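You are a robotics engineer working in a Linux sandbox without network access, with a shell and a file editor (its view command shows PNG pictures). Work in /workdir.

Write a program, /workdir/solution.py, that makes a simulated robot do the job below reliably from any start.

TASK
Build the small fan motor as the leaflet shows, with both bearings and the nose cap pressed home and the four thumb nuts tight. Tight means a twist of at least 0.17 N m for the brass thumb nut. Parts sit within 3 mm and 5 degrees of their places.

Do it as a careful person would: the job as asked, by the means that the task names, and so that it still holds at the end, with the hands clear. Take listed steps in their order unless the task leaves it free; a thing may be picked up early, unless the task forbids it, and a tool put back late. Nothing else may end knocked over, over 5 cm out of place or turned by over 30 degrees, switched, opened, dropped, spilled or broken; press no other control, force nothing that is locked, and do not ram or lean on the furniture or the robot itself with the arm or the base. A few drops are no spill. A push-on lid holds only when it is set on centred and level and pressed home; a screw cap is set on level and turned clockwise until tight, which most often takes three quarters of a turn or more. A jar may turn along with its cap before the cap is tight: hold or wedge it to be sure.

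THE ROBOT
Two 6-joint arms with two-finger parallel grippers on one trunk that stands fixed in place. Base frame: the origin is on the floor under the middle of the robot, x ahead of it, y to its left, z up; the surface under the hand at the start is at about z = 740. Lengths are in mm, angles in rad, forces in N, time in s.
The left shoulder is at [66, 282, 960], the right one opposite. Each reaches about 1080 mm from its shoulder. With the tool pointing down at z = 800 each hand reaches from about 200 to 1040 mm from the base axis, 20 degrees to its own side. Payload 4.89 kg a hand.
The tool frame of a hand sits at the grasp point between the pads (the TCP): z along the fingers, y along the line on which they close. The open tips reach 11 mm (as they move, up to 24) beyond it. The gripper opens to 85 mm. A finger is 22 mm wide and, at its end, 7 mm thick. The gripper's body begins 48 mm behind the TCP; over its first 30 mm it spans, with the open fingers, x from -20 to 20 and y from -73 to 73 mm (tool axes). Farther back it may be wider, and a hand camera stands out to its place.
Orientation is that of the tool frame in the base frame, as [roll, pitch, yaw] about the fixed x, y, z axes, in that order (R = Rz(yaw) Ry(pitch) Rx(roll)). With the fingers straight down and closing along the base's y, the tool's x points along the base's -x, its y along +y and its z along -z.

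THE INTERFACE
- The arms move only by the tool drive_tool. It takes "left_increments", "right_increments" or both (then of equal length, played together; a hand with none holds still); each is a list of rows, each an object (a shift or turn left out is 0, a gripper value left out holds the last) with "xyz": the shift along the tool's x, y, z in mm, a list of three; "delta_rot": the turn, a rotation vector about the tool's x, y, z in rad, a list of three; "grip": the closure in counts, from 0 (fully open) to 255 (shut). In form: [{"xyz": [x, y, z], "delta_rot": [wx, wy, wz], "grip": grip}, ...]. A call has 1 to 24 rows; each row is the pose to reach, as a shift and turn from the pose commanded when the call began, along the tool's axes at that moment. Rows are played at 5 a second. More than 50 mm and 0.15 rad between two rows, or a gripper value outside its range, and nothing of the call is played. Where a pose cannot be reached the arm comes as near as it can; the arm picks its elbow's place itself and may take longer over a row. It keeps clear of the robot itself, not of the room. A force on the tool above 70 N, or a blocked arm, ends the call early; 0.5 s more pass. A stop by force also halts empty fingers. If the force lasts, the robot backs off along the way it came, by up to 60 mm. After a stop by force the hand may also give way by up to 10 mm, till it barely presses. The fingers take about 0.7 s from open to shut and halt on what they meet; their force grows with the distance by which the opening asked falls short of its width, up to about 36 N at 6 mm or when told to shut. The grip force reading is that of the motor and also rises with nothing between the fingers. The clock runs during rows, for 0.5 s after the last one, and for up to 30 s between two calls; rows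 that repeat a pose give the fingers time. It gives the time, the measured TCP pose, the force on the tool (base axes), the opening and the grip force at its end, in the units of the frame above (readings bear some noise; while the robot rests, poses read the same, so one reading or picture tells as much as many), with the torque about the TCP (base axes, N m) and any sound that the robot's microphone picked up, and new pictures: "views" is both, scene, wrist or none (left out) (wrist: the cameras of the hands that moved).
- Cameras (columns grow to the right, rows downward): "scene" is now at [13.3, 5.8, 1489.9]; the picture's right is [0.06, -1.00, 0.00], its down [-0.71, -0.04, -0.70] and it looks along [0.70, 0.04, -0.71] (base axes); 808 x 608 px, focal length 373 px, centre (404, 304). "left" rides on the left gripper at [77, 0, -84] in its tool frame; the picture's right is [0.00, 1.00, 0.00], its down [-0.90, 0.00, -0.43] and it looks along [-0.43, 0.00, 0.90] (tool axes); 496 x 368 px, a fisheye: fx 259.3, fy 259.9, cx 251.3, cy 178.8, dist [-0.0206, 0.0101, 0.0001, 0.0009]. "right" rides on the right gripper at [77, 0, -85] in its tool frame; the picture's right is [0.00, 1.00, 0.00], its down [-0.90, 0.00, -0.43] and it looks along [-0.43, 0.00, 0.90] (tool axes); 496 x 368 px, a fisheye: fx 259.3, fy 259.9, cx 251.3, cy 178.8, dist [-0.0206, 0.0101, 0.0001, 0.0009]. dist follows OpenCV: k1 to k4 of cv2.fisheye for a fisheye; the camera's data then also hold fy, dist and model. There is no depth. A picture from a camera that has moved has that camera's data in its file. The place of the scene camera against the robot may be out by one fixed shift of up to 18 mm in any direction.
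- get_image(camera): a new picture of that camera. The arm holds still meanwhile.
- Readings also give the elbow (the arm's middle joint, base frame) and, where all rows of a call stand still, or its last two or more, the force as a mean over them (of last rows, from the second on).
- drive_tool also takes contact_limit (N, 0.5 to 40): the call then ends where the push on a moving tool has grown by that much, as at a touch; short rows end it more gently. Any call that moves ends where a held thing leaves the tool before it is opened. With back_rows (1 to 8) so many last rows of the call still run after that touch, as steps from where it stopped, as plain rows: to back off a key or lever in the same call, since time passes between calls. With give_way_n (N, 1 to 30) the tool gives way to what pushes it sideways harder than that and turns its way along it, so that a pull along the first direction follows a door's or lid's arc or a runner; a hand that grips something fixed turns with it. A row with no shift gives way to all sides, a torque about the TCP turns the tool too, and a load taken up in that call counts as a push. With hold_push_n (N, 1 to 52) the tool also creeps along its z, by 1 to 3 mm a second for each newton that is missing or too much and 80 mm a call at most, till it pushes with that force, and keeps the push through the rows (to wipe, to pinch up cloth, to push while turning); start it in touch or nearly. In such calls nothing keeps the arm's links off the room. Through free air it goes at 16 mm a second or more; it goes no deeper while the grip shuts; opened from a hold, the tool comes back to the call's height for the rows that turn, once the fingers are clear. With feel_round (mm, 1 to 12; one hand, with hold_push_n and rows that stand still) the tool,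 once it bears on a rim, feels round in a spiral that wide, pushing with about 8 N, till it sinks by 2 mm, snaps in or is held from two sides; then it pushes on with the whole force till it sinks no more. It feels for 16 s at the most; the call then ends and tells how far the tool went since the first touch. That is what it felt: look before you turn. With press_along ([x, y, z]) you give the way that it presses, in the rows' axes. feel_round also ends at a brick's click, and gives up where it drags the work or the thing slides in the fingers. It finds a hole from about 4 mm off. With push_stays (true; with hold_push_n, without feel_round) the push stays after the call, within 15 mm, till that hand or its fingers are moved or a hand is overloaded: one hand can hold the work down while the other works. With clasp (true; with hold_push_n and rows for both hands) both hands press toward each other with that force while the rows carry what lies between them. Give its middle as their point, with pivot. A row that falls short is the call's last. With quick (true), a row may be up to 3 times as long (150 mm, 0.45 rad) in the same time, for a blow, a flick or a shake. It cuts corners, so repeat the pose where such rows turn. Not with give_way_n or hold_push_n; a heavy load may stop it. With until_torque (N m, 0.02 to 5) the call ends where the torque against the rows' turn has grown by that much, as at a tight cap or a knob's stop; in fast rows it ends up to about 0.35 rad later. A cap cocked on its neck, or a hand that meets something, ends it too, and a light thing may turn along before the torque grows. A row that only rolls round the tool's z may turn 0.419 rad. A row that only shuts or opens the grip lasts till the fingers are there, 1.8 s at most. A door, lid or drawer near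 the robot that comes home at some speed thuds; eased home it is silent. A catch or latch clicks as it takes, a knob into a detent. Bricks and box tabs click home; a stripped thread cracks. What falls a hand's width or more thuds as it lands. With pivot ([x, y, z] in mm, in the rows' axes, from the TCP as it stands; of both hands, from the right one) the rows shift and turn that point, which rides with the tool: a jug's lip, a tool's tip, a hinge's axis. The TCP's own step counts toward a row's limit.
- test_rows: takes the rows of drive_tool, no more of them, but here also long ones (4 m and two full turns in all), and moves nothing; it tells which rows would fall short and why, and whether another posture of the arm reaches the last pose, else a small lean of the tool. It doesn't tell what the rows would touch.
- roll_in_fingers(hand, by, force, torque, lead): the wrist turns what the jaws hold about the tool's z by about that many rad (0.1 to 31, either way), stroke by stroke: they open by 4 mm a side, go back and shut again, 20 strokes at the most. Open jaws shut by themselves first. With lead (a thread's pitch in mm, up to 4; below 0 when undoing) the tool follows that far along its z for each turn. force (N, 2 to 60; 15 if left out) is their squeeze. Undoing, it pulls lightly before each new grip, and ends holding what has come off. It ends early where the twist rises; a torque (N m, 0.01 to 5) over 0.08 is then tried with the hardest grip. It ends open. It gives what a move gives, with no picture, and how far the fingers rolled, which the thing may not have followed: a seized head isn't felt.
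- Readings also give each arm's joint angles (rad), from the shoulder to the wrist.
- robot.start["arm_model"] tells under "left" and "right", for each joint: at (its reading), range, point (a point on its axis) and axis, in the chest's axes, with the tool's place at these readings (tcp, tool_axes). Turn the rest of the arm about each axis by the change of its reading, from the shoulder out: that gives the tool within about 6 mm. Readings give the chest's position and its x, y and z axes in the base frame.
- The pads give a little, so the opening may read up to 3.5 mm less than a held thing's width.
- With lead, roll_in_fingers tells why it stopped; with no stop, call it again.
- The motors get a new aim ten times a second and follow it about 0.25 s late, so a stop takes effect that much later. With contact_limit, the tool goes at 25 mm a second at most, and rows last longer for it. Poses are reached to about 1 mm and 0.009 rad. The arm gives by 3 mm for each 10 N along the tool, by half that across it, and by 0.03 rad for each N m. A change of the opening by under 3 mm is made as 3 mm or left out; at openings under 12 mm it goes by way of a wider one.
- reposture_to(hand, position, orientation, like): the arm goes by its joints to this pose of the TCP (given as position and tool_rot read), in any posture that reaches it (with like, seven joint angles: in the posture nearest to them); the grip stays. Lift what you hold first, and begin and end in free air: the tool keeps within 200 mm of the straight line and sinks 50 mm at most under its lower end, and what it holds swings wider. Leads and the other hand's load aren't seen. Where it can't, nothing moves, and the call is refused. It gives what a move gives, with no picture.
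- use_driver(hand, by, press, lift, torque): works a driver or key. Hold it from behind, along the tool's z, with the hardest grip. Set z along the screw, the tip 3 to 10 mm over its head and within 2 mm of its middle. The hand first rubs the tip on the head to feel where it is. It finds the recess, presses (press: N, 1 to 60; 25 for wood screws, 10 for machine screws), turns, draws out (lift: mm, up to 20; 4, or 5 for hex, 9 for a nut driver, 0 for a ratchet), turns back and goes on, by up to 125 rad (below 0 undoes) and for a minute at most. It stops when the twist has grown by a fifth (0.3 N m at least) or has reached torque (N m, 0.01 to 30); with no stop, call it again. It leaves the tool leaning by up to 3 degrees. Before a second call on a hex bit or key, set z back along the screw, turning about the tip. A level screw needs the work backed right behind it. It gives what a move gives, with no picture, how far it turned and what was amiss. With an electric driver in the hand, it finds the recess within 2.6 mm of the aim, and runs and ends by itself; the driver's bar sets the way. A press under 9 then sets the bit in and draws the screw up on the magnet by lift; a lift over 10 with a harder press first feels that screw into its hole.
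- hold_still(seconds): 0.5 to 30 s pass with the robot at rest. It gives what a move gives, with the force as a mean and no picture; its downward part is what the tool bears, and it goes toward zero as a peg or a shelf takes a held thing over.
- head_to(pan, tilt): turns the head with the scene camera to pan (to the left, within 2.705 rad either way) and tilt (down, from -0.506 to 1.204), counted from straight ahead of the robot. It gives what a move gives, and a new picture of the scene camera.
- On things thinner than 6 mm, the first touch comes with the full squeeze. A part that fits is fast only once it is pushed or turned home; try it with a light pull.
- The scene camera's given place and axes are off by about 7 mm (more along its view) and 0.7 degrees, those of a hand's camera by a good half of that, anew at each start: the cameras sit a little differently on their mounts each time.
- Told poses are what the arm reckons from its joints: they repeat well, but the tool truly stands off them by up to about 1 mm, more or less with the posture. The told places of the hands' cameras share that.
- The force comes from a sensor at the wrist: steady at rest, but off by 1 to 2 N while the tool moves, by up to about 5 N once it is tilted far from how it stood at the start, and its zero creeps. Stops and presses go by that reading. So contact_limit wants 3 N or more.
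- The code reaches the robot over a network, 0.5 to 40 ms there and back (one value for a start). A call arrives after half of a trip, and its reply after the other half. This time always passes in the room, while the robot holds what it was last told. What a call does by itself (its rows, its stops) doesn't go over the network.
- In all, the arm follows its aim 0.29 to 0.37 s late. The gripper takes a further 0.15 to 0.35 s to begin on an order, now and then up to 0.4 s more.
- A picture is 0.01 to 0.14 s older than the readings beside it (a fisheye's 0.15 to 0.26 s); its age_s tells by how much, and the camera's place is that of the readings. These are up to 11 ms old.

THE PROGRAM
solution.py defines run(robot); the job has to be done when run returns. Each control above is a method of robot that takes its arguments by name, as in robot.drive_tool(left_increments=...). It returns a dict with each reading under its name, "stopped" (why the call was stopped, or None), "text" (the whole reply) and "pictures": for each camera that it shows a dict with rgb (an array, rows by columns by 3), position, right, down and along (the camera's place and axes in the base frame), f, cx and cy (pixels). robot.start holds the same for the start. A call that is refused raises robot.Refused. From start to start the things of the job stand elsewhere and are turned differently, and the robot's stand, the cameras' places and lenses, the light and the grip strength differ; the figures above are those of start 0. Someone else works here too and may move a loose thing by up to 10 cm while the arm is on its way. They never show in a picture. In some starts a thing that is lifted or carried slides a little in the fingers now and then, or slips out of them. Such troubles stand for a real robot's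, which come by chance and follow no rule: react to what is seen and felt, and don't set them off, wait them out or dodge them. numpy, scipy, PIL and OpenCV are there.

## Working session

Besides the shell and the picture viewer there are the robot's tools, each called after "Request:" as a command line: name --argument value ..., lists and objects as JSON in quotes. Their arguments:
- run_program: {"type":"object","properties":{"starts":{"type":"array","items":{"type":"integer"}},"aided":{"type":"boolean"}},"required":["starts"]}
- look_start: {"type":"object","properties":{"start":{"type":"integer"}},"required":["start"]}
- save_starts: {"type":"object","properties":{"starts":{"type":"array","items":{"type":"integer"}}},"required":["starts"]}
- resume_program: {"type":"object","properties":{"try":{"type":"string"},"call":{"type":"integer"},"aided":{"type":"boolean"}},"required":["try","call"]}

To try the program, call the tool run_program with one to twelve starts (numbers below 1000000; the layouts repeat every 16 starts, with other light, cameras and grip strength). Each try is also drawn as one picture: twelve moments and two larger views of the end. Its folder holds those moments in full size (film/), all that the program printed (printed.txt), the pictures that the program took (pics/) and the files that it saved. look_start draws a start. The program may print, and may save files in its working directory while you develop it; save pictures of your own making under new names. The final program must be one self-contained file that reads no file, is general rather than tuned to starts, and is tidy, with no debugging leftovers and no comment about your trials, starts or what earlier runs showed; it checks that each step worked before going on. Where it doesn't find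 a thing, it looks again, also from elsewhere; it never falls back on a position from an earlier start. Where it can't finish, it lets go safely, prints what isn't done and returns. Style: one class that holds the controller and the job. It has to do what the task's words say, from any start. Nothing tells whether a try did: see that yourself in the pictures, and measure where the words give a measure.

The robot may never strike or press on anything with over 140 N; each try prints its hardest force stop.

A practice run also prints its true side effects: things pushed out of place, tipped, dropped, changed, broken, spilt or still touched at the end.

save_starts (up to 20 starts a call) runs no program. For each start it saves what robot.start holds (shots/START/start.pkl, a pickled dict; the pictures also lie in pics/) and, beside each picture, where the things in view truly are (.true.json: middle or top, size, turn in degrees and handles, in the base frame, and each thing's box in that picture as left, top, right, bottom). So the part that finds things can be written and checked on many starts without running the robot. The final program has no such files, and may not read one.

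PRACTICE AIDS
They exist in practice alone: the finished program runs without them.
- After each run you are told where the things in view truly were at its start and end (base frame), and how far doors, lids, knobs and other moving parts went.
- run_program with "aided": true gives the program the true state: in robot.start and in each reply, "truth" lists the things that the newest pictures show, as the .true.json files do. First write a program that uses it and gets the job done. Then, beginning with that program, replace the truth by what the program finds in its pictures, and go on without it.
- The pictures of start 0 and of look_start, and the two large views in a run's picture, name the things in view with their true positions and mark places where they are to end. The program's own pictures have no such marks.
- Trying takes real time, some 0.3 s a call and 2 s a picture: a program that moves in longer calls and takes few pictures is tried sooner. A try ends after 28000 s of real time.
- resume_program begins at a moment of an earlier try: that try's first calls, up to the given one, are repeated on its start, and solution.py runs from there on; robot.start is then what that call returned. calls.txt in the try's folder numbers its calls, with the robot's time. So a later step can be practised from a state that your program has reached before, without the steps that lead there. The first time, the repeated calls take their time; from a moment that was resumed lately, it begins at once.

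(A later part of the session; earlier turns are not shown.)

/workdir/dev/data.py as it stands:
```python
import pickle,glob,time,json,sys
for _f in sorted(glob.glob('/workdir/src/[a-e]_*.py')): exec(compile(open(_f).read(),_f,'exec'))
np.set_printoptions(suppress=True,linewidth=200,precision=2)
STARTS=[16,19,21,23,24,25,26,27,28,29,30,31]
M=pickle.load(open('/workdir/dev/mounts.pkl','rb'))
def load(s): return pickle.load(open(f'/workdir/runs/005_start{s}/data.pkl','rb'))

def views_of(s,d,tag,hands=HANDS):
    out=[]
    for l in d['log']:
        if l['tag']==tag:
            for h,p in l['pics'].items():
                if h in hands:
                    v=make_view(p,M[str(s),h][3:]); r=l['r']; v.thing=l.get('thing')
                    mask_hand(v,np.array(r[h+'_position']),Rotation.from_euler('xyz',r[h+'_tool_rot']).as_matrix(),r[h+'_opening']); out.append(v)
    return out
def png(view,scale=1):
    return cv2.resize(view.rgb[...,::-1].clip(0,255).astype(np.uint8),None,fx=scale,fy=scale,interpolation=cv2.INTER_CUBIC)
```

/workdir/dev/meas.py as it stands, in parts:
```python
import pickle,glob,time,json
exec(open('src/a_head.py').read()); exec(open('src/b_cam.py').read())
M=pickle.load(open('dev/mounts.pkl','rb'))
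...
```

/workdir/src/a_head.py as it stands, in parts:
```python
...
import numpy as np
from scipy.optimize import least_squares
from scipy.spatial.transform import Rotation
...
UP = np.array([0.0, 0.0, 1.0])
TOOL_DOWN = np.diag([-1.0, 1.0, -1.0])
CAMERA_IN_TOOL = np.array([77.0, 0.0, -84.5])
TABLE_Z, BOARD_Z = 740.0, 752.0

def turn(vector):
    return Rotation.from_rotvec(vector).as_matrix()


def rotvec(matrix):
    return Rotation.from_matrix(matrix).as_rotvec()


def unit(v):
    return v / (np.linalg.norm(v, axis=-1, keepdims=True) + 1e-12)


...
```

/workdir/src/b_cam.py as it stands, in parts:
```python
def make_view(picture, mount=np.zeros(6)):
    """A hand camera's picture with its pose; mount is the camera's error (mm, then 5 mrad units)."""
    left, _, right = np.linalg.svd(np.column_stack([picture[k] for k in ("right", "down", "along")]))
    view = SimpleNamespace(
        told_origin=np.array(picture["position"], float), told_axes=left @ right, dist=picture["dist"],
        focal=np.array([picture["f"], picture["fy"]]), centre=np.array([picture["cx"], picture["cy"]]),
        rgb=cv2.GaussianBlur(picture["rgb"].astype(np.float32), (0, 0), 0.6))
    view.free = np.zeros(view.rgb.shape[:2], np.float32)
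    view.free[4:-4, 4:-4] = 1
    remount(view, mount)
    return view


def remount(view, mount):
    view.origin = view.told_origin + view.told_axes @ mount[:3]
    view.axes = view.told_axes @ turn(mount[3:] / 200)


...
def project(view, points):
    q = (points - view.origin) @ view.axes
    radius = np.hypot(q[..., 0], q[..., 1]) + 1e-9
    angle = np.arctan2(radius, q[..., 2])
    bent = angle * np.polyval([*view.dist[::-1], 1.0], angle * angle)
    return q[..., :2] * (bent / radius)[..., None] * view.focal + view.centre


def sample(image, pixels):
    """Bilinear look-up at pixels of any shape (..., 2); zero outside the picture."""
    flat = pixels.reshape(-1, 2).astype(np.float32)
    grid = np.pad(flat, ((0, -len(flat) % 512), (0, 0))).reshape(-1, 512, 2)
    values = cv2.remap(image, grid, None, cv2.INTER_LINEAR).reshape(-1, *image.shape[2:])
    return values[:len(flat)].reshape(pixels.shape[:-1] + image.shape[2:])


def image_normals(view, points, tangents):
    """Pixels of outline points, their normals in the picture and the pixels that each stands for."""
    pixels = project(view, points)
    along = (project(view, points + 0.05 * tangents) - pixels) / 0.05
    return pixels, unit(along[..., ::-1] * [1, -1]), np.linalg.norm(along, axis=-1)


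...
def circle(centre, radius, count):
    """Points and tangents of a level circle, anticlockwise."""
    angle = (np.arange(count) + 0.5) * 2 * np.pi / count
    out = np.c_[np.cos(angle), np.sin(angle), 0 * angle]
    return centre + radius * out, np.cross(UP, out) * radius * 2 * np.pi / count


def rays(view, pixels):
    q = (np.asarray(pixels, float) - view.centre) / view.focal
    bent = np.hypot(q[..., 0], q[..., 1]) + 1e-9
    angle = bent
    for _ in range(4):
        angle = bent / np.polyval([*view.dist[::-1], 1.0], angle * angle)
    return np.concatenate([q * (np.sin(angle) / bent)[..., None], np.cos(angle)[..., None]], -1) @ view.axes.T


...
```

View /workdir/m0.png

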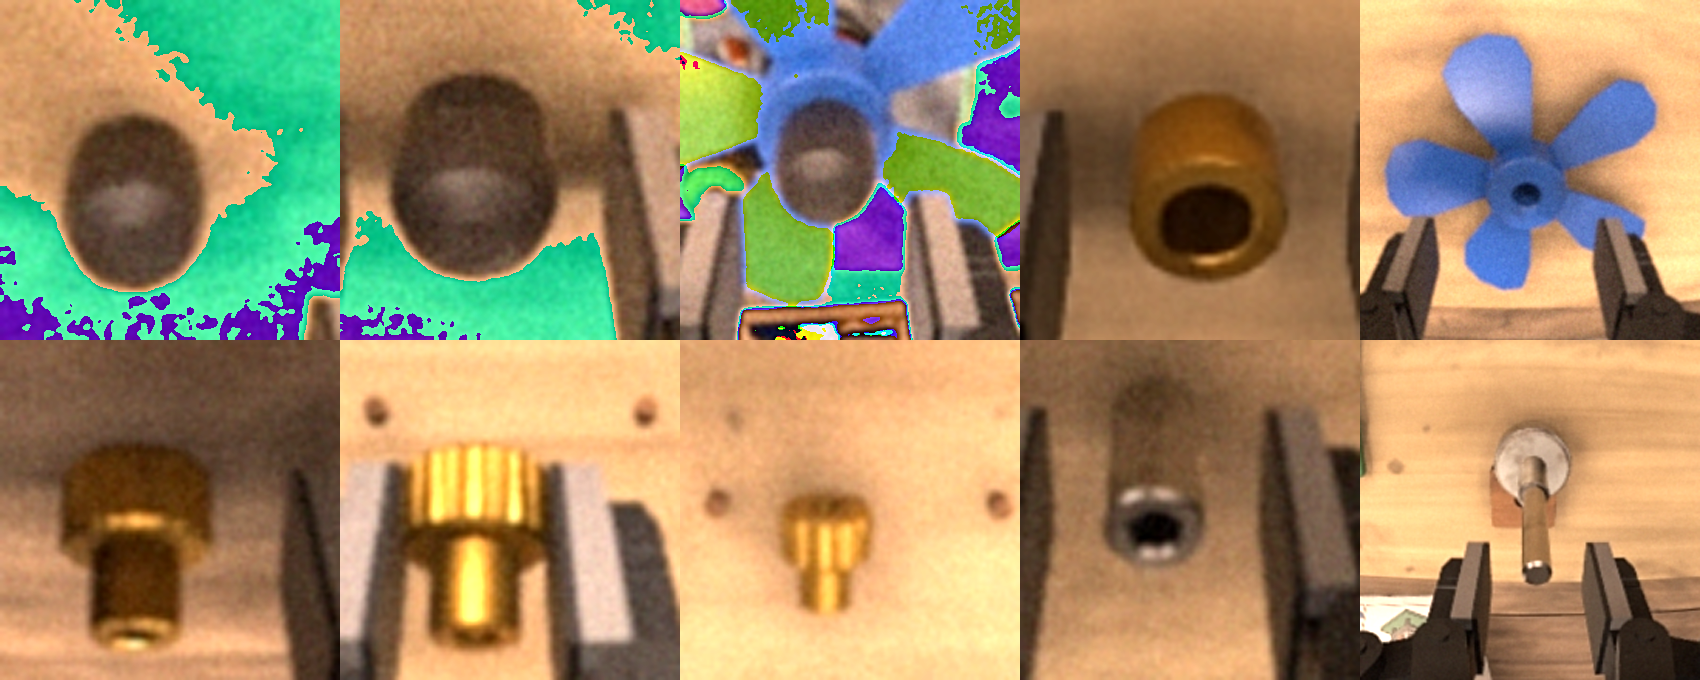

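```bash
cd /workdir && cp src/b_cam.py dev/old_b_cam.py && cp src/a_head.py dev/old_a_head.py && python3 - <<'E'
s=open('src/b_cam.py').read()
a=s.index('def image_normals'); b=s.index('def rays(')
s=s[:a]+s[b:]
open('src/b_cam.py','w').write(s)
E
cat > src/c_shapes.py <<'E'


class Shape:
    """A turned body (a closed profile of radius and height), a chamfered slab and circles drawn on them.

    slab is (half length, half width, chamfer, bottom, top); a mark is (x, y, radius, height, side it faces).
    """

    def __init__(self, profile, slab=None, marks=(), spacing=2.2):
        self.profile = np.array(profile, float)
        self.slab, self.marks, self.spacing = slab, marks, spacing
        self.height = max(self.profile[:, 1].max(), slab[4] if slab else 0)
        self.radius = self.profile[:, 0].max()
        self.reach = np.hypot(*slab[:2]) - 0.7 * slab[2] if slab else self.radius
        self.solid = np.zeros((int(4 * self.height) + 3, int(4 * self.radius) + 3), np.uint8)
        cv2.fillPoly(self.solid, [(4 * self.profile + [0, 1]).round().astype(np.int32)], 1)
        self.solid = cv2.erode(self.solid, np.ones((5, 5)))

    def contains(self, points):
        x, y, z = np.moveaxis(points, -1, 0)
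        rho = np.hypot(x, y)
        rows, columns = self.solid.shape
        inside = self.solid[np.clip(4 * z + 1, 0, rows - 1).astype(int), np.minimum(4 * rho, columns - 1).astype(int)] > 0
        if self.slab:
            length, width, chamfer, bottom, top = self.slab
            inside |= ((abs(x) < length - 0.5) & (abs(y) < width - 0.5) & (z > bottom + 0.5) & (z < top - 0.5)
                       & (abs(x) + abs(y) < length + width - chamfer - 0.7) & (rho > self.profile[:, 0].min()))
        return inside

    def ring(self, radius, z, phase=0.0, x=0.0, y=0.0):
        count = int(np.clip(2 * np.pi * radius / self.spacing, 10, 48))
        angle = phase + (np.arange(count) + 0.5) * 2 * np.pi / count
        out = np.stack([np.cos(angle), np.sin(angle), np.zeros(count)], axis=1)
        return radius * out + [x, y, z], out @ QUARTER * (2 * np.pi * radius / count), out

    def line(self, start, end, weight):
        count = int(np.clip(np.linalg.norm(end - start) / self.spacing, 1, 28))
        step = (end - start) / count
        return start + (np.arange(count)[:, None] + 0.5) * step, np.tile(step, (count, 1)), np.full(count, weight)

    def turned_edges(self, eye):
        distance, phase = np.hypot(*eye[:2]) + 1e-6, np.arctan2(eye[1], eye[0])
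        runs = np.roll(self.profile, -1, axis=0) - self.profile
        normals = unit(runs[:, ::-1] * [1, -1])
        for i, (radius, z) in enumerate(self.profile):
            if radius == 0:
                continue
            points, steps, out = self.ring(radius, z, phase)
            facing = [n[0] * (out @ eye - radius) + n[1] * (eye[2] - z) > 0 for n in (normals[i - 1], normals[i])]
            crease = CREASE * (normals[i - 1] @ normals[i] < 0.5)
            rim = 1.0 if normals[i - 1] @ runs[i] < 0 else 0.0
            yield points, steps, np.where(facing[0] != facing[1], rim, facing[0] * crease)
            if normals[i, 0] > 0.1:
                cosine = (radius - normals[i, 1] / normals[i, 0] * (eye[2] - z)) / distance
                for angle in phase + np.arccos(cosine) * np.array([-1, 1]) if abs(cosine) < 1 else ():
                    spoke = np.array([[np.cos(angle), np.sin(angle), 0], UP])
                    yield self.line(self.profile[i] @ spoke, (self.profile[i] + runs[i]) @ spoke, 1.0)

    def slab_edges(self, eye):
        length, width, chamfer, bottom, top = self.slab
        corner = np.array([[length, width - chamfer, 0], [length - chamfer, width, 0]])
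        around = np.vstack([corner, corner[::-1] * [-1, 1, 1], -corner, corner[::-1] * [1, -1, 1]])
        for start, end in zip(around, np.roll(around, -1, axis=0)):
            side = (eye - start) @ ((start - end) @ QUARTER) > 0
            for z, face in ((top, eye[2] > top), (bottom, eye[2] < bottom)):
                yield self.line(start + UP * z, end + UP * z, 1.0 if side != face else CREASE * side)

    def outline(self, eye):
        """Points, steps along the edge and weights of the edges seen from eye, in the shape's own frame."""
        pieces = [*self.turned_edges(eye), *(self.slab_edges(eye) if self.slab else ())]
        for x, y, radius, z, side in self.marks:
            points, steps, _ = self.ring(radius, z, 0.0, x, y)
            pieces.append((points, steps, np.full(len(points), float(side * (eye[2] - z) > 0))))
        points, steps, weights = (np.concatenate(column) for column in zip(*pieces))
        points, steps, weights = points[weights > 0], steps[weights > 0], weights[weights > 0]
        depths = np.geomspace(1.0, max(self.height, 2 * self.radius), 14)[:, None, None]
        seen = ~self.contains(points + depths * unit(eye - points)).any(axis=0)
        return points[seen], steps[seen], weights[seen]


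def tube(bore, radius, height, bottom=0.0):
    return [(bore, bottom), (radius, bottom), (radius, height), (bore, height)]


def holes(x, y, radius, z):
    return [(*(np.array([x, y, 0]) @ np.linalg.matrix_power(QUARTER, k))[:2], radius, z, 1) for k in range(4)]


def place(shape, middle, axes=np.eye(3)):
    """A shape at a pose; axes[:, 2] runs from its foot to its top."""
    return SimpleNamespace(shape=shape, middle=np.array(middle, float), axes=axes)


def to_base(thing, points):
    return thing.middle + (points - UP * thing.shape.height / 2) @ thing.axes.T


def to_own(thing, points):
    return (points - thing.middle) @ thing.axes + UP * thing.shape.height / 2


def seen_edges(thing, view):
    """The thing's outline in a view: points, pixels, normals to the right of its way, and weights."""
    points, steps, weights = thing.shape.outline(to_own(thing, view.origin))
    points = to_base(thing, points)
    pixels = project(view, points)
    along = project(view, points + steps @ thing.axes.T / 10) - pixels
    weights = weights * np.minimum(10 * np.linalg.norm(along, axis=1) / 2, 1) * sample(view.free, pixels)
    return points, pixels, unit(along[:, ::-1] * [-1, 1]), weights


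def find_edges(view, pixels, normals, reach, tint=None):
    """The nearest strong edge along each normal, as an offset in pixels and a weight."""
    steps = np.arange(-reach - 1, reach + 1.01, 0.5)
    places = pixels[:, None] + steps[:, None] * normals[:, None]
    colours = sample(view.rgb, places)
    slope = (colours[:, 2:] - colours[:, :-2]) / (colours.mean(axis=(1, 2)) + 25)[:, None, None]
    if tint is None:
        slope = np.hypot(slope.mean(axis=2), 2 * slope.std(axis=2))
    else:
        slope = np.maximum(slope @ tint, 0)
    steps, rows = steps[1:-1], np.arange(len(pixels))
    peak = (slope[:, 1:-1] >= slope[:, 2:]) & (slope[:, 1:-1] >= slope[:, :-2])
    merit = peak * slope[:, 1:-1] * np.exp(-0.7 * (steps[1:-1] / reach) ** 2)
    best = merit.argmax(axis=1) + 1
    before, top, after = (slope[rows, best + k] for k in (-1, 0, 1))
    offset = steps[best] + 0.25 * np.clip((after - before) / (2 * top - before - after + 1e-6), -1, 1)
    weight = np.clip(top / 0.08, 0, 1) * (merit.max(axis=1) > 0) * sample(view.free, places).min(axis=1)
    return offset, weight
E
sed -i 's/^TABLE_Z, BOARD_Z = 740.0, 752.0/TABLE_Z, BOARD_Z = 740.0, 752.0\nQUARTER = np.array([[0.0, 1, 0], [-1, 0, 0], [0, 0, 1]])\nCREASE = 0.5/' src/a_head.py
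cat > dev/dims.py <<'E'
from data import *
def gn(items,make,x0,slack,poseslack,reaches=(3,2,2,1.5,1.5)):
    """items: list of [middle, axes, views]; fits shape params jointly with poses (finite differences by nearest point)."""
    x=np.array(x0,float); slack=np.array(slack,float); n=len(x); P=np.zeros((len(items),6))
    for reach in reaches:
        R=[];Mi=[];W=[]
        sh=make(x); shs=[make(x+np.eye(n)[k]*0.002) for k in range(n)]
        for i,(mid,ax,vs) in enumerate(items):
            def th(s): 
                t=place(s,mid+P[i,:3],turn(P[i,3:])@ax); t.middle=t.middle+t.axes[:,2]*s.height/2; return t
            for v in vs:
                pts,px,nm,w=seen_edges(th(sh),v)
                if w.sum()<3: continue
                off,we=find_edges(v,px,nm,reach)
                g=np.stack([((project(v,pts+0.01*e)-px)*nm).sum(1)/0.01 for e in np.eye(3)],1)
                J=np.zeros((len(px),n+6*len(items))); J[:,n+6*i:n+6*i+6]=np.c_[g,np.cross(pts-mid,g)]*poseslack
                for k in range(n):
                    p2=seen_edges(th(shs[k]),v)[0]; j=np.linalg.norm(pts[:,None]-p2,axis=2).argmin(1); dd=p2[j]-pts; dd[np.linalg.norm(dd,axis=1)>0.05]=0
                    J[:,k]=(dd*g).sum(1)/0.002*slack[k]
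                R.append(J);Mi.append(off);W.append(w*we)
        R=np.vstack(R);Mi=np.concatenate(Mi);W=np.concatenate(W); st=np.zeros(R.shape[1]); cur=np.r_[(x-x0)/slack,(P/poseslack).ravel()]
        for sc in (reach,reach/2,reach/3,reach/3):
            t=W/(1+((Mi-R@st)/sc)**2); st=np.linalg.solve(R.T@(R*t[:,None])+np.eye(len(st)),R.T@(Mi*t)-cur)
        x=x+st[:n]*slack; P+=st[n:].reshape(-1,6)*poseslack
    return x,P,(W*(abs(Mi-R@st)<0.7)).sum()/W.sum()
I={}
for s in STARTS:
    d=load(s); V=views_of(s,d,'close')
    for i in range(0,len(V),3):
        t=V[i].thing
        if t['tilt']==0: I.setdefault(t['name'],[]).append([np.r_[t['centre'][:2],t['foot_top_z'][0]],turn(UP*np.radians(t['yaw'])),V[i:i+3]])
    for k in I: I[k]=I[k][-10:]
def go(name,make,x0,slack=None):
    x,P,q=gn(I[name],make,x0,slack or [1]*len(x0),np.array([2,2,2,1e-4,1e-4,.02]))
    print(name,x,'q %.2f'%q,'pose med',np.median(P[:,:3],0),'mad',np.median(abs(P[:,:3]-np.median(P[:,:3],0)),0),flush=True)
go('short spacer',lambda x:Shape(tube(x[0],x[1],x[2])),[3.6,6.5,22])
go('long spacer',lambda x:Shape(tube(x[0],x[1],x[2])),[3.6,6.5,28])
go('shaft collar',lambda x:Shape(tube(x[0],x[1],x[2])),[5.4,8.8,14])
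go('sealed bearing',lambda x:Shape(tube(x[0],x[1],x[2]),marks=[(0,0,x[3],x[5],1),(0,0,x[4],x[5],1)]),[5.2,15,9,7.7,12.4,8.8])
go('brass thumb nut',lambda x:Shape([(x[0],0),(x[1],0),(x[1],x[2]),(x[3],x[2]),(x[3],x[4]),(x[0],x[4])]),[3,6,12,10.3,24])
go('wound stator',lambda x:Shape([(x[0],x[4]),(x[0],x[5]),(x[1],x[5]),(x[1],x[4])][::-1],slab=(x[2],x[2],x[3],x[4],x[5]),marks=holes(x[6],x[6],x[7],x[5])),[22,23,40,5,10.5,26.5,31,3.7],[1,1,1,2,.01,.01,1,1])
go('motor front plate',lambda x:Shape([(x[0],6),(x[1],6),(x[1],x[2]),(x[3],x[2]),(x[3],x[4]),(x[0],x[4])],slab=(x[5],x[5],x[6],0,6),marks=holes(x[7],x[7],x[8],6)+holes(x[9],0,x[10],6)),[8,19.2,18,15.1,11,40,5,31,3.7,29,5.3])
go('cage rotor',lambda x:Shape([(0,0),(5,0),(5,9),(7,9),(7,x[0]),(x[1],x[0]),(x[1],x[2]),(x[3],x[2]),(x[3],x[4]),(x[5],x[4]),(x[5],x[6]),(0,x[6])]),[12,20.3,37,6.5,70,5,127],[4,1,4,1,2,1,1])
E
cd dev && time python3 dims.py
```

```text
short spacer [ 3.51  6.36 21.61] q 0.89 pose med [-0.19  0.02  0.31] mad [0.34 0.38 0.58]
long spacer [ 3.6   6.22 28.56] q 0.79 pose med [ 0.68  0.03 -0.34] mad [0.17 0.23 0.57]
shaft collar [ 5.61  8.62 13.66] q 0.82 pose med [ 0.31 -0.03 -0.3 ] mad [0.17 0.19 0.29]
sealed bearing [ 5.56 14.52  9.76  7.75 12.37  9.85] q 0.83 pose med [ 0.03  0.1  -0.58] mad [0.17 0.24 0.18]
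brass thumb nut [ 3.08  6.05 10.56  9.62 24.3 ] q 0.79 pose med [ 0.63 -0.13 -0.2 ] mad [0.62 0.24 0.24]
wound stator [21.35 23.67 39.68  5.9  10.5  26.5  30.93  3.49] q 0.82 pose med [-0.08 -0.09  0.2 ] mad [0.42 0.31 0.26]
motor front plate [ 8.19 18.62 17.47 16.05 10.53 39.72  5.8  30.98  3.55 27.96  5.55] q 0.87 pose med [ 0.3  -0.32 -0.34] mad [0.59 0.54 0.2 ]
cage rotor [  5.8   17.95  36.78   6.78  71.42   4.76 125.79] q 0.77 pose med [ 0.   -0.03 -0.3 ] mad [0.24 0.26 0.33]
real	0m26.997s
user	0m29.165s
sys	0m1.811s
```

```bash
cd /workdir && python3 - <<'E'
s=open('src/c_shapes.py').read()
s=s.replace('''    def __init__(self, profile, slab=None, marks=(), spacing=2.2):
        self.profile = np.array(profile, float)
        self.slab, self.marks, self.spacing = slab, marks, spacing
''','''    def __init__(self, profile, slab=None, marks=(), spacing=2.2, crease=0.5, tint=None):
        self.profile = np.array(profile, float)
        self.slab, self.marks, self.spacing, self.crease, self.tint = slab, marks, spacing, crease, tint
''').replace('CREASE','self.crease')
s=s.replace("slope = np.maximum(slope @ tint, 0)","slope = np.abs(slope @ tint)")
s+='''

def pixel_rates(view, points, pixels):
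    """How the pixels move for each millimetre that the points move: (3, points, 2)."""
    return (project(view, points + 0.01 * np.eye(3)[:, None]) - pixels) / 0.01


def fit(thing, views, slack, reaches=(3, 2, 2), mount_slack=0.0):
    """Moves the thing until its outline lies on the pictures' edges; returns the share of it that does.

    slack is a 6 x n matrix of the shifts and turns that it may make. With mount_slack the views'
    common camera mount is fitted as well.
    """
    slack = block_diag(slack, mount_slack * np.eye(6))
    gone, share = np.zeros(slack.shape[1]), 0.0
    for reach in reaches:
        rows, misses, weights, wanted = [], [], [], 0.0
        for view in views:
            points, pixels, normals, seen = seen_edges(thing, view)
            if seen.sum() < 3:
                continue
            offset, weight = find_edges(view, pixels, normals, reach, thing.shape.tint)
            rate = (pixel_rates(view, points, pixels) * normals).sum(axis=2).T
            rows.append(np.hstack([rate, np.cross(points - thing.middle, rate), -rate @ view.axes,
                                   np.cross(rate, points - view.origin) @ view.axes / 200]) @ slack)
            misses.append(offset)
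            weights.append(weight * seen)
            wanted += seen.sum()
        if not rows:
            return 0.0
        rows, misses, weights = np.vstack(rows), np.concatenate(misses), np.concatenate(weights)
        step = np.zeros(len(gone))
        for scale in reach / np.array([1, 2, 3, 3, 3]):
            trust = weights / (1 + ((misses - rows @ step) / scale) ** 2)
            step = np.linalg.solve(rows.T @ (rows * trust[:, None]) + np.eye(len(step)), rows.T @ (misses * trust) - gone)
        gone, change = gone + step, slack @ step
        thing.middle, thing.axes = thing.middle + change[:3], turn(change[3:6]) @ thing.axes
        for view in views if mount_slack else ():
            remount(view, view.mount + change[6:])
        share = (weights * (np.abs(misses - rows @ step) < 0.8)).sum() / wanted
    return share


def support(thing, views, shifts=np.zeros((1, 3))):
    """For each shift of the thing, how well the pictures' edges run along its outline, and that outline's length."""
    total, length = np.zeros(len(shifts)), 0.0
    for view in views:
        points, pixels, normals, weights = seen_edges(thing, view)
        if weights.sum() < 3:
            continue
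        x, y = normals.T
        grain = sample(view.grain, pixels + np.tensordot(shifts, pixel_rates(view, points, pixels), 1))
        total += grain.reshape(len(shifts), -1) @ (np.stack([x * x - y * y, 2 * x * y], axis=1) * weights[:, None]).ravel()
        length += weights.sum()
    return total, length
'''
open('src/c_shapes.py','w').write(s)
s=open('src/b_cam.py').read()
s=s.replace('''    remount(view, mount)
    return view
''','''    view.grain = edge_directions(view.rgb)
    remount(view, mount)
    return view


def edge_directions(rgb):
    """Each pixel's edge normal as a doubled angle; its length goes from 0 (plain) to 1 (a clear edge)."""
    tones = np.log(rgb + 25)
    tones = 2 * tones - tones.mean(axis=2, keepdims=True)
    x, y = (cv2.Sobel(tones, cv2.CV_32F, *order, scale=1 / 8) for order in ((1, 0), (0, 1)))
    tensor = np.stack([(x * x - y * y).mean(axis=2), 2 * (x * y).mean(axis=2), (x * x + y * y).mean(axis=2)], axis=2)
    return tensor[..., :2] / (tensor[..., 2:] + 0.035 ** 2)
''').replace('''def remount(view, mount):
''','''def remount(view, mount):
    view.mount = mount
''')
open('src/b_cam.py','w').write(s)
s=open('src/a_head.py').read()
s=s.replace("\nCREASE = 0.5","").replace("from scipy.optimize import least_squares","from scipy.linalg import block_diag")
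open('src/a_head.py','w').write(s)
E
cat > src/d_parts.py <<'E'


def kind(colour, shape, width, tip, two_ended=False, turns=0):
    """width is that between the fingers and tip their ends' height over the foot; turns is its symmetry."""
    return SimpleNamespace(colour=colour, shape=shape, width=width, tip=tip, two_ended=two_ended, turns=turns)


KINDS = {
    "bearing": kind("orange", Shape(tube(5.3, 14.8, 9), marks=[(0, 0, radius, z, side) for radius in (7.75, 12.37)
                                                               for z, side in ((9.2, 1), (-0.2, -1))]), 30, 3, True),
    "short spacer": kind("black", Shape(tube(3.5, 6.4, 22)), 13, 10, True),
    "long spacer": kind("steel", Shape(tube(3.6, 6.3, 28)), 13, 14, True),
    "collar": kind("brass", Shape(tube(5.6, 8.7, 14)), 17.8, 4, True),
    "nut": kind("brass", Shape([(3.1, 0), (6, 0), (6, 11), (10.1, 11), (10.1, 23.4), (9.5, 24), (3.1, 24)]), 20.7, 14),
    "cap": kind("black", Shape([(5.2, 0), (11, 0), (11, 15), (9.8, 19), (7, 21.7), (3.5, 22.8), (0, 23), (0, 10),
                                (5.2, 10)]), 22, 5),
    "rotor": kind("steel", Shape([(0, 0), (5, 0), (5, 9), (6.8, 9), (6.8, 11), (18, 11), (18, 14), (20.3, 14), (20.3, 34),
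                                  (18, 34), (18, 36.8), (6.8, 36.8), (6.8, 71), (4.9, 71), (4.9, 126.5), (0, 126.5)],
                                 spacing=3), 10, 95),
    "stator": kind("copper", Shape([(21.4, 10.5), (23, 10.5), (23, 5), (26, 0), (31, 0), (34.5, 5), (34.5, 32), (33, 35.5),
                                    (29, 37), (25, 35.5), (23, 32), (23, 26.5), (21.4, 26.5)],
                                   (39.7, 39.7, 5.9, 10.5, 26.5), holes(31, 31, 3.5, 26.5), 3.5), 80, 11, True, 4),
    "plate": kind("steel", Shape([(8.2, 0), (18.8, 0), (18.8, 17.7), (15.7, 17.7), (15.7, 11), (8.2, 11)],
                                 (39.7, 39.7, 5.8, 0, 6), holes(31, 31, 3.5, 6) + holes(28, 0, 5.5, 6), 3.5), 80, 1, False, 4),
    "fan": kind("blue", Shape(tube(5.4, 16, 22)), 32, 15, False, 5),
}
E
cat > dev/t2.py <<'E'
from data import *
NAMES={'short spacer':'short spacer','long spacer':'long spacer','shaft collar':'collar','sealed bearing':'bearing','brass thumb nut':'nut','wound stator':'stator','motor front plate':'plate','cage rotor':'rotor','blue fan':'fan'}
def draw(thing,v,h=None,sz=220):
    pts,px,nm,w=seen_edges(thing,v); c=project(v,thing.middle)
    h=h or int(max(20,np.abs(px-c).max()*1.2)); k=sz/(2*h)
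    A=np.array([[k,0,sz/2-k*c[0]],[0,k,sz/2-k*c[1]]]); im=cv2.warpAffine((v.rgb[...,::-1]*1.3).clip(0,255).astype(np.uint8),A,(sz,sz),flags=cv2.INTER_CUBIC)
    for p,ww in zip(px,w):
        if ww>0.05: cv2.circle(im,tuple(((A[:,:2]@p+A[:,2])*8).astype(int).tolist()),6,(0,255,0) if ww>0.55 else (255,255,0),-1,cv2.LINE_AA,3)
    return im
if __name__=='__main__':
    d=load(25); V=views_of(25,d,'close'); out=[]; done=set()
    for i in range(0,len(V),3):
        t=V[i].thing; n=NAMES[t['name']]
        if t['tilt']==0 and n not in done:
            done.add(n); sh=KINDS[n].shape
            th=place(sh,[*t['centre'][:2],t['foot_top_z'][0]+sh.height/2],turn(UP*np.radians(t['yaw'])))
            t0=time.time(); q=fit(th,V[i:i+3],np.diag([3,3,1,.001,.001,.05]),(5,3,2,2)); s,L=support(th,V[i:i+3])
            print(n,th.middle-t['centre'],round(q,2),s/L,round(L),round(time.time()-t0,3))
            out.append(np.vstack([draw(th,v) for v in V[i:i+3]]))
    cv2.imwrite('../m0.png',np.hstack(out))
E
cd dev && python3 t2.py
```

```text
stator [0.01 0.5  0.76] 0.71 [0.75] 769 0.043
short spacer [ 0.26  0.4  -0.42] 0.91 [0.92] 136 0.016
collar [ 0.23  0.51 -0.04] 0.79 [0.8] 165 0.014
bearing [0.04 0.41 0.54] 0.69 [0.81] 391 0.019
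long spacer [-0.3   0.33 -0.2 ] 0.75 [0.74] 146 0.015
rotor [-0.13  0.62 -0.46] 0.72 [0.68] 451 0.031
plate [-0.39  0.48 -0.26] 0.79 [0.82] 622 0.037
nut [-0.11  0.41 -0.3 ] 0.73 [0.83] 134 0.018
fan [-1.49  0.01  0.62] 0.25 [0.1] 188 0.017
```

View /workdir/m0.png

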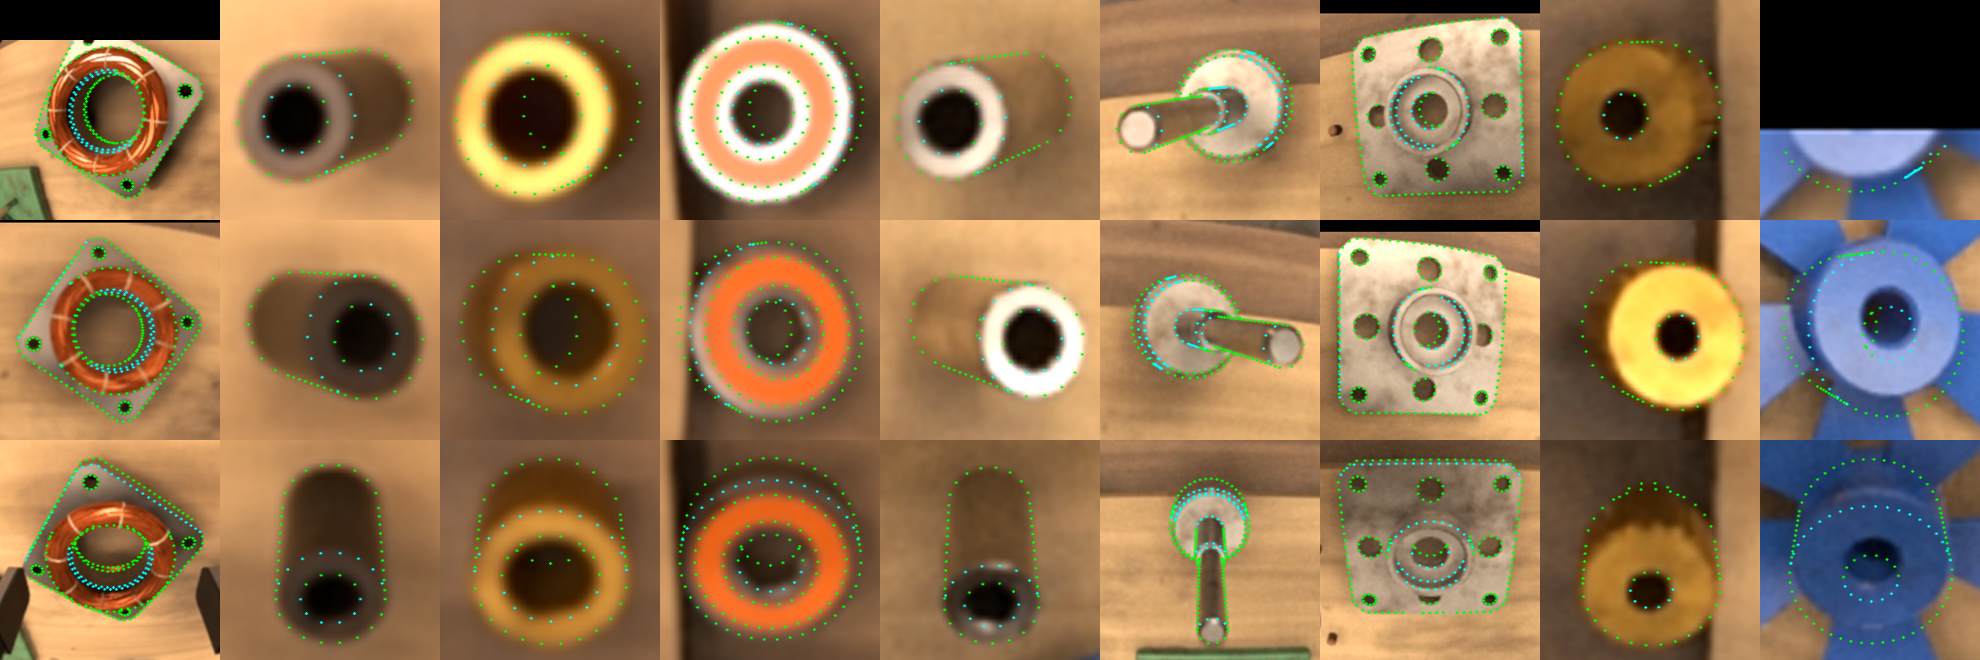

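```bash
cd /workdir && cat > src/d_parts.py <<'E'


def kind(colour, shape, width, tip, two_ended=False, turns=0):
    """width is that between the fingers and tip their ends' height over the foot; turns is its symmetry."""
    return SimpleNamespace(colour=colour, shape=shape, width=width, tip=tip, two_ended=two_ended, turns=turns)


def sleeve(radius, height, *circles):
    marks = [(0, 0, r, z, side) for r in circles for z, side in ((0, -1), (height, 1))]
    return Shape([(0, 0), (radius, 0), (radius, height), (0, height)], marks=marks)


def holes(x, y, radius, z):
    return [(a, b, radius, z, 1) for a, b in ((x, y), (-y, x), (-x, -y), (y, -x))]


NUT = Shape([(0, 0), (6, 0), (6, 11), (10.1, 11), (10.1, 23.4), (9.5, 24), (0, 24)],
            marks=[(0, 0, 3.3, 0, -1), (0, 0, 3.1, 24, 1)], crease_angle=0.6)
CAP = Shape([(0, 0), (11, 0), (11, 15), (9.8, 19), (7, 21.7), (3.5, 22.8), (0, 23)], marks=[(0, 0, 5.2, 0, -1)])
ROTOR = Shape([(0, 0), (5, 0), (5, 9), (6.8, 9), (6.8, 11), (18, 11), (18, 14), (20.3, 14), (20.3, 34), (18, 34),
               (18, 36.8), (6.8, 36.8), (6.8, 71), (4.9, 71), (4.9, 126.5), (0, 126.5)], spacing=3)
STATOR = Shape([(21.4, 10.5), (23, 10.5), (23, 5), (26, 0), (31, 0), (34.5, 5), (34.5, 32), (33, 35.5), (29, 37),
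                (25, 35.5), (23, 32), (23, 26.5), (21.4, 26.5)], (39.7, 39.7, 5.9, 10.5, 26.5), holes(31, 31, 3.5, 26.5), 3.5)
PLATE = Shape([(8.2, 0), (18.8, 0), (18.8, 17.7), (15.7, 17.7), (15.7, 11), (8.2, 11)], (39.7, 39.7, 5.8, 0, 6),
              holes(31, 31, 3.5, 6) + holes(28, 0, 5.5, 6), 3.5)
FAN_HUB = Shape([(0, 0), (1, 0), (1, 22), (0, 22)], marks=[(0, 0, 5.4, 22, 1), (0, 0, 15.8, 22, 1)])
KINDS = {
    "bearing": kind("orange", sleeve(14.8, 9, 5.5, 7.75, 12.37), 30, 3, True),
    "short spacer": kind("black", sleeve(6.4, 22, 3.5), 13, 10, True),
    "long spacer": kind("steel", sleeve(6.3, 28, 3.6), 13, 14, True),
    "collar": kind("brass", sleeve(8.7, 14, 5.6), 17.8, 4, True),
    "nut": kind("brass", NUT, 20.7, 14),
    "cap": kind("black", CAP, 22, 5),
    "rotor": kind("steel", ROTOR, 10, 95),
    "stator": kind("copper", STATOR, 80, 11, True, 4),
    "plate": kind("steel", PLATE, 80, 1, False, 4),
    "fan": kind("blue", FAN_HUB, 32, 15, False, 5),
}
GREEN = np.array([1.0, -1.0, 0.0])
BASE = Shape([(0, 0), (0, 10)], (59.6, 59.6, 0, 5.4, 10), spacing=4, crease=0, tint=GREEN)
BARE_BASE = Shape(BASE.profile, BASE.slab, [(0, 0, 19.2, 22.7, 1), (0, 0, 15.05, 22.7, 1)], 4, 0, GREEN)
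BOARD = Shape([(0, 0), (0, 12)], (155, 390, 0, 0, 12), spacing=10, crease=1)
E
python3 - <<'E'
s=open('src/c_shapes.py').read()
a=s.index('def tube('); b=s.index('def place(')
s=s[:a]+s[b:]
open('src/c_shapes.py','w').write(s)
s=open('src/d_parts.py').read()
s=s.replace(", crease_angle=0.6","")
open('src/d_parts.py','w').write(s)
E
cat > src/e_find.py <<'E'


def tones(rgb):
    """Logarithms of brightness, red over green and green over blue."""
    red, green, blue = np.moveaxis(np.log(rgb + 8), -1, 0)
    return np.stack([green, red - green, green - blue], axis=-1)


def oddness(view):
    """How far each pixel's colour is from that of its surroundings."""
    around = cv2.medianBlur(view.rgb.astype(np.uint8), 45).astype(np.float32)
    return np.linalg.norm((tones(view.rgb) - tones(around)) * np.float32([1, 3, 2]), axis=2)


def gather(views, images, points, slant=0.9):
    """What each view's image shows at the points; NaN where it doesn't see them, or only at a slant."""
    layers = []
    for view, image in zip(views, images):
        pixels = project(view, points)
        layer = sample(image, pixels)
        layer[(sample(view.free, pixels) < 1) | (unit(view.origin - points)[..., 2] < np.cos(slant))] = np.nan
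        layers.append(layer)
    return np.array(layers)


def ranked(layers, share):
    """The value that this share of the seeing layers lies under; zero where fewer than two see."""
    count = np.isfinite(layers).sum(axis=0)
    index = np.maximum(np.ceil(share * count).astype(int) - 1, 0)
    return np.where(count > 1, np.take_along_axis(np.sort(layers, axis=0), index[None], 0)[0], 0).astype(np.float32)


def grid(centre, half, step, z=0.0):
    x, y = np.meshgrid(*(c + np.arange(-(h // step), h // step + 1) * step for c, h in zip(centre, half)), indexing="ij")
    return np.stack([x, y, np.full_like(x, z, dtype=float)], axis=-1)


def ground(board, points):
    """The height of the board or the table under the points."""
    on_board = (np.abs(to_own(board, points)[..., :2]) < board.shape.slab[:2]).all(axis=-1)
    return np.where(on_board, BOARD_Z, TABLE_Z)
E
cat > dev/t3.py <<'E'
from data import *
from t2 import NAMES
def board_of(s,V):
    b=M[str(s),'left'][:2]; board=place(BOARD,[b[0]-10,b[1],746]); q=fit(board,V,np.diag([20,20,0,0,0,.05]),(12,6,3,2)); return board,q
if __name__=='__main__':
  out=[]; C={}
  for s in STARTS:
    d=load(s); V=views_of(s,d,'survey'); b=M[str(s),'left'][:2]; board,q=board_of(s,V); t0=time.time()
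    P=grid(b,(240,520),2.)[::-1,::-1]; P[...,2]=ground(board,P)+8
    L=gather(V,[oddness(v) for v in V],P); m=ranked(L,0.35)
    cnt=np.isfinite(L).sum(0)
    print(s,board.middle[:2]-b,rotvec(board.axes)[2].round(3),round(q,2),round(time.time()-t0,1))
    im=cv2.cvtColor((np.sqrt(m)*220).clip(0,255).astype(np.uint8),cv2.COLOR_GRAY2BGR); im[cnt<3,0]=160
    for t in d['things']:
        cv2.circle(im,(int((b[1]+520-t['centre'][1])/2),int((b[0]+240-t['centre'][0])/2)),11,(0,255,0),1)
    out.append(im)
  cv2.imwrite('../m0.png',np.vstack([np.hstack(out[i:i+3]) for i in range(0,12,3)]))
E
cd dev && python3 t3.py
```

```text
16 [-9.89 -0.81] 0.0 0.72 0.6
19 [-10.06  -0.41] -0.001 0.72 0.5
21 [-10.28   0.16] -0.002 0.52 0.5
23 [-9.43 -0.38] 0.002 0.72 0.5
24 [-10.4    0.46] -0.001 0.64 0.5
25 [-9.65  0.38] 0.001 0.66 0.5
26 [-9.72  0.16] -0.0 0.61 0.5
27 [-9.95  0.19] 0.001 0.64 0.5
28 [-9.24 -0.41] 0.002 0.68 0.5
29 [-8.65 -0.23] 0.004 0.45 0.5
30 [-9.65  0.56] 0.002 0.58 0.5
31 [-9.68  0.26] 0.001 0.6 0.5
```

View /workdir/m0.png

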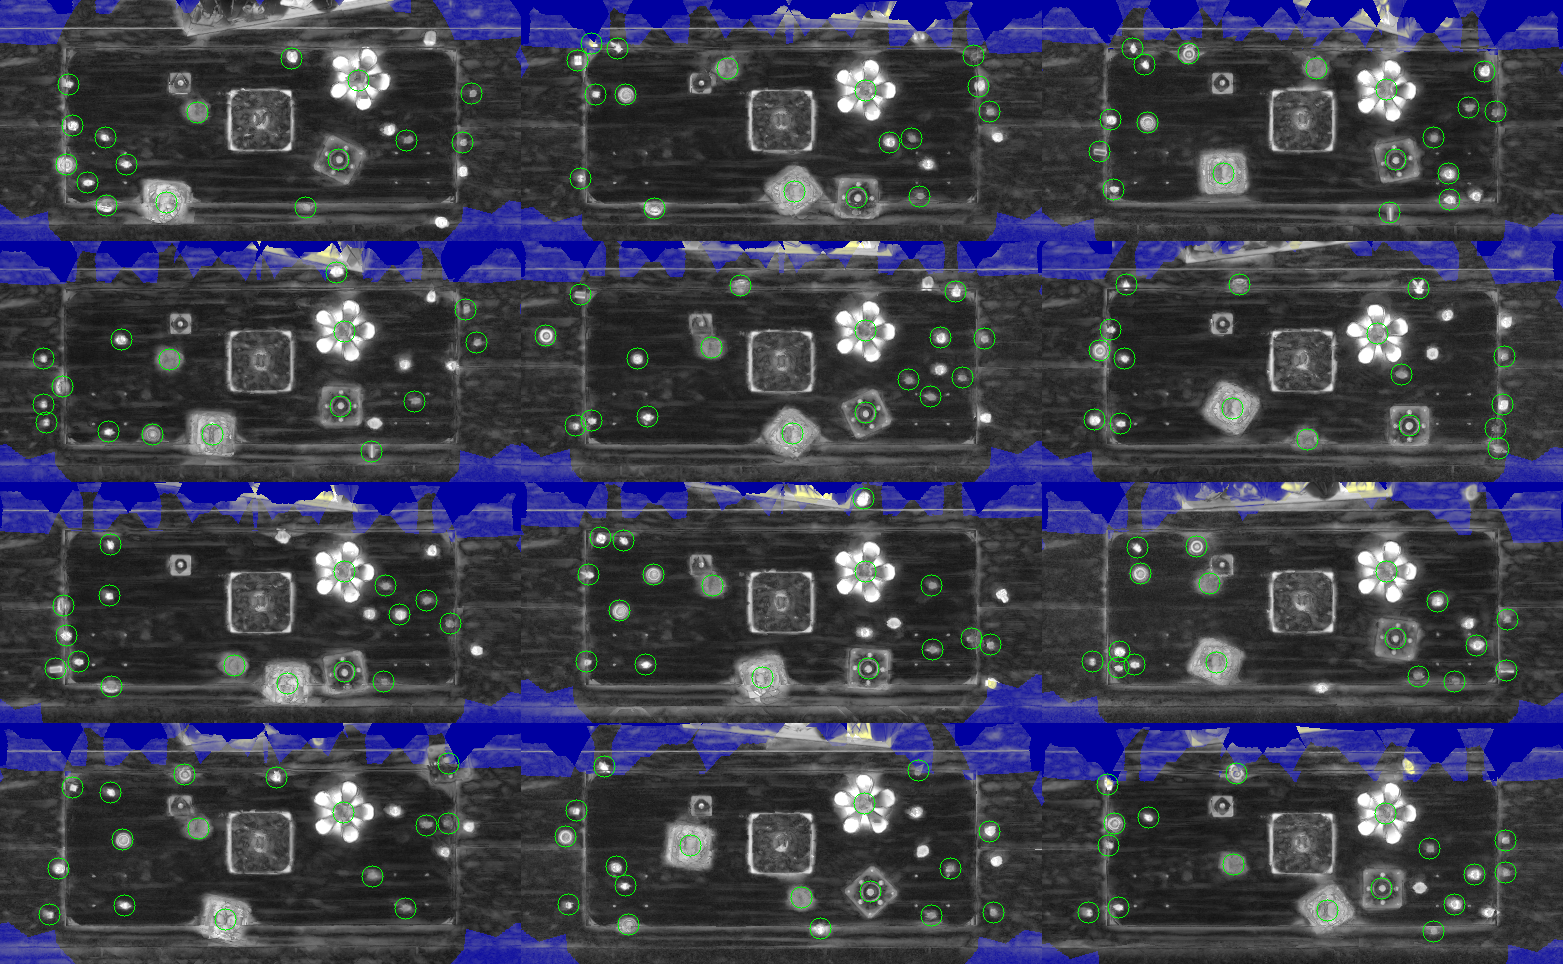

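```bash
cd /workdir && cat >> src/e_find.py <<'E'


def tilt_of(thing):
    return np.arccos(np.clip(thing.axes[2, 2], -1, 1))


def low_point(thing):
    """How far the thing reaches below its middle."""
    shape, (x, y, z) = thing.shape, thing.axes[2]
    radius, height = shape.profile.T
    depth = (radius * np.hypot(x, y) + (shape.height / 2 - height) * z).max()
    if shape.slab:
        depth = max(depth, shape.slab[0] * (abs(x) + abs(y)) + (shape.height / 2 - shape.slab[3]) * z)
    return depth


def edge_ways(board, xy, margin):
    """Outward directions of the board's edges that pass within the margin of xy."""
    own = to_own(board, np.r_[xy[:2], 0.0])[:2]
    beyond = np.abs(own) - board.shape.slab[:2]
    return [board.axes[:, k] * np.sign(own[k]) for k in (0, 1) if abs(beyond[k]) < margin and beyond[1 - k] < margin]


def attitudes(name, board, xy):
    """The ways in which this kind may rest at xy, as axes and whether it leans on the board's edge."""
    part = KINDS[name]
    spins = np.arange(0, np.pi / 2, 0.1) if part.shape.slab else [0.0]
    large = part.turns > 0
    found = [(turn(UP * spin), False) for spin in spins]
    if not large:
        count = 12 if part.two_ended else 24
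        found += [(turn(UP * k * np.pi / 12) @ turn([0, np.pi / 2, 0]), False) for k in range(count)]
        found += [] if part.two_ended else [(TOOL_DOWN, False)]
    for way in edge_ways(board, xy, part.shape.reach + 8):
        tilts = [0.2] if large else [0.3, 0.6, 0.9, 2.0] + ([] if part.two_ended else [-1.15, -2.8, -2.4])
        found += [(turn(np.cross(UP, way) * tilt) @ turn(UP * spin), True) for tilt in tilts for spin in spins]
    return found


def nearest_views(views, point, count):
    """The views that show the point from nearest by."""
    showing = [view for view in views if sample(view.free, project(view, point[None]))[0] == 1]
    return sorted(showing, key=lambda view: np.linalg.norm(view.origin - point))[:count]


def settle(thing, views, board):
    """Refines a pose; a thing that turns out to stand straight is set flat on the ground."""
    fit(thing, views, np.diag([2, 2, 1.5, 0.1, 0.1, 0.1]))
    if np.sin(tilt_of(thing)) < (0.08 if thing.shape.slab else 0.2):
        thing.axes = turn(np.cross(thing.axes[:, 2], UP) * np.sign(thing.axes[2, 2])) @ thing.axes
        thing.middle[2] = ground(board, thing.middle) + thing.shape.height / 2
        return fit(thing, views, np.diag([2, 2, 0, 0, 0, 0.1]), (2, 2))
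    return fit(thing, views, np.diag([1, 1, 1, 0.1, 0.1, 0.1]), (2, 2))


def match(name, xy, span, views, board):
    """The best pose of this kind within span of xy, with its merit."""
    shape = KINDS[name].shape
    shifts = grid((0, 0), (span, span), 1.25).reshape(-1, 3)
    level = ground(board, np.r_[xy[:2], 0.0])
    steps = UP * (ground(board, shifts + np.r_[xy[:2], 0.0]) - level)[:, None]
    trials = []
    for axes, leaning in attitudes(name, board, xy):
        thing = place(shape, [xy[0], xy[1], TABLE_Z if leaning else level], axes)
        thing.middle[2] += low_point(thing)
        moves = shifts if leaning else shifts + steps
        total, length = support(thing, views, moves)
        thing.middle += moves[total.argmax()]
        thing.merit = total.max() / (length + 20)
        trials.append(thing)
    trials = sorted(trials, key=lambda thing: -thing.merit)[:2]
    for thing in trials:
        thing.share = settle(thing, views, board)
        total, thing.length = support(thing, views)
        thing.name, thing.merit = name, total[0] / (thing.length + 20)
    return max(trials, key=lambda thing: thing.merit)


def colour_of(thing, views):
    """The thing's tones against those of the board."""
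    shape = thing.shape
    rings = [shape.ring(0.72 * shape.radius, z * shape.height)[0] for z in (0.55, 0.7, 0.85)]
    points = to_base(thing, np.vstack(rings))
    return np.median(np.vstack([tones(sample(view.rgb, project(view, points))) - view.wood for view in views]), axis=0)
E
cat > dev/t4.py <<'E'
from data import *
from t2 import NAMES,draw
from t3 import board_of
from scipy.ndimage import maximum_filter
SMALL=['bearing','short spacer','long spacer','collar','nut','cap']
def setwood(V,board):
    P=grid(board.middle,(140,370),10.,BOARD_Z)
    for m in {tuple(v.mount) for v in V}:
        W=[v for v in V if tuple(v.mount)==m]
        w=np.nanmedian(gather(W,[tones(v.rgb) for v in W],P,0.7).reshape(-1,3),axis=0)
        for v in W: v.wood=w
if __name__=='__main__':
  R=[]
  for s in STARTS[int(sys.argv[1])::2]:
    d=load(s); V=views_of(s,d,'survey'); b=M[str(s),'left'][:2]; board,q=board_of(s,V); t0=time.time(); setwood(V,board)
    P=grid(b,(220,500),2.); P[...,2]=ground(board,P)+8
    m=ranked(gather(V,[oddness(v) for v in V],P),0.35)
    g=cv2.GaussianBlur(m,(0,0),1.8)-cv2.medianBlur((m*100).clip(0,255).astype(np.uint8),25)/100
    pk=(g==maximum_filter(g,9))&(g>0.07)
    big=[t for t in d['things'] if NAMES[t['name']] not in SMALL]
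    n=0
    for p,gv in zip(P[pk],g[pk]):
        if abs(p[:2]-b).max()<68 or any(np.hypot(*(p[:2]-t['centre'][:2]))<(25 if 'rotor' in t['name'] else 62) for t in big): continue
        W=nearest_views(V,p,4)
        if len(W)<2: continue
        n+=1
        res={k:match(k,p,8 if k=='bearing' else 6,W,board) for k in SMALL}
        tr=[t for t in d['things'] if np.hypot(*(p[:2]-t['centre'][:2]))<16]
        for t in res.values(): t.col=colour_of(t,W); t.shape=None
        R.append(dict(s=s,p=p,g=gv,res=res,truth=tr[0] if tr else None,nv=len(W),rel=p[:2]-b))
    print(s,n,round(time.time()-t0),flush=True)
  pickle.dump(R,open(f'R{sys.argv[1]}.pkl','wb'))
E
cd dev && export OMP_NUM_THREADS=1 OPENBLAS_NUM_THREADS=1 && (python3 t4.py 0 & python3 t4.py 1; wait)
```

```text
19 115 70
16 120 76
23 106 69
21 121 78
25 107 66
24 116 70
27 132 72
26 110 63
29 107 59
28 119 68
31 114 63
30 120 67
```

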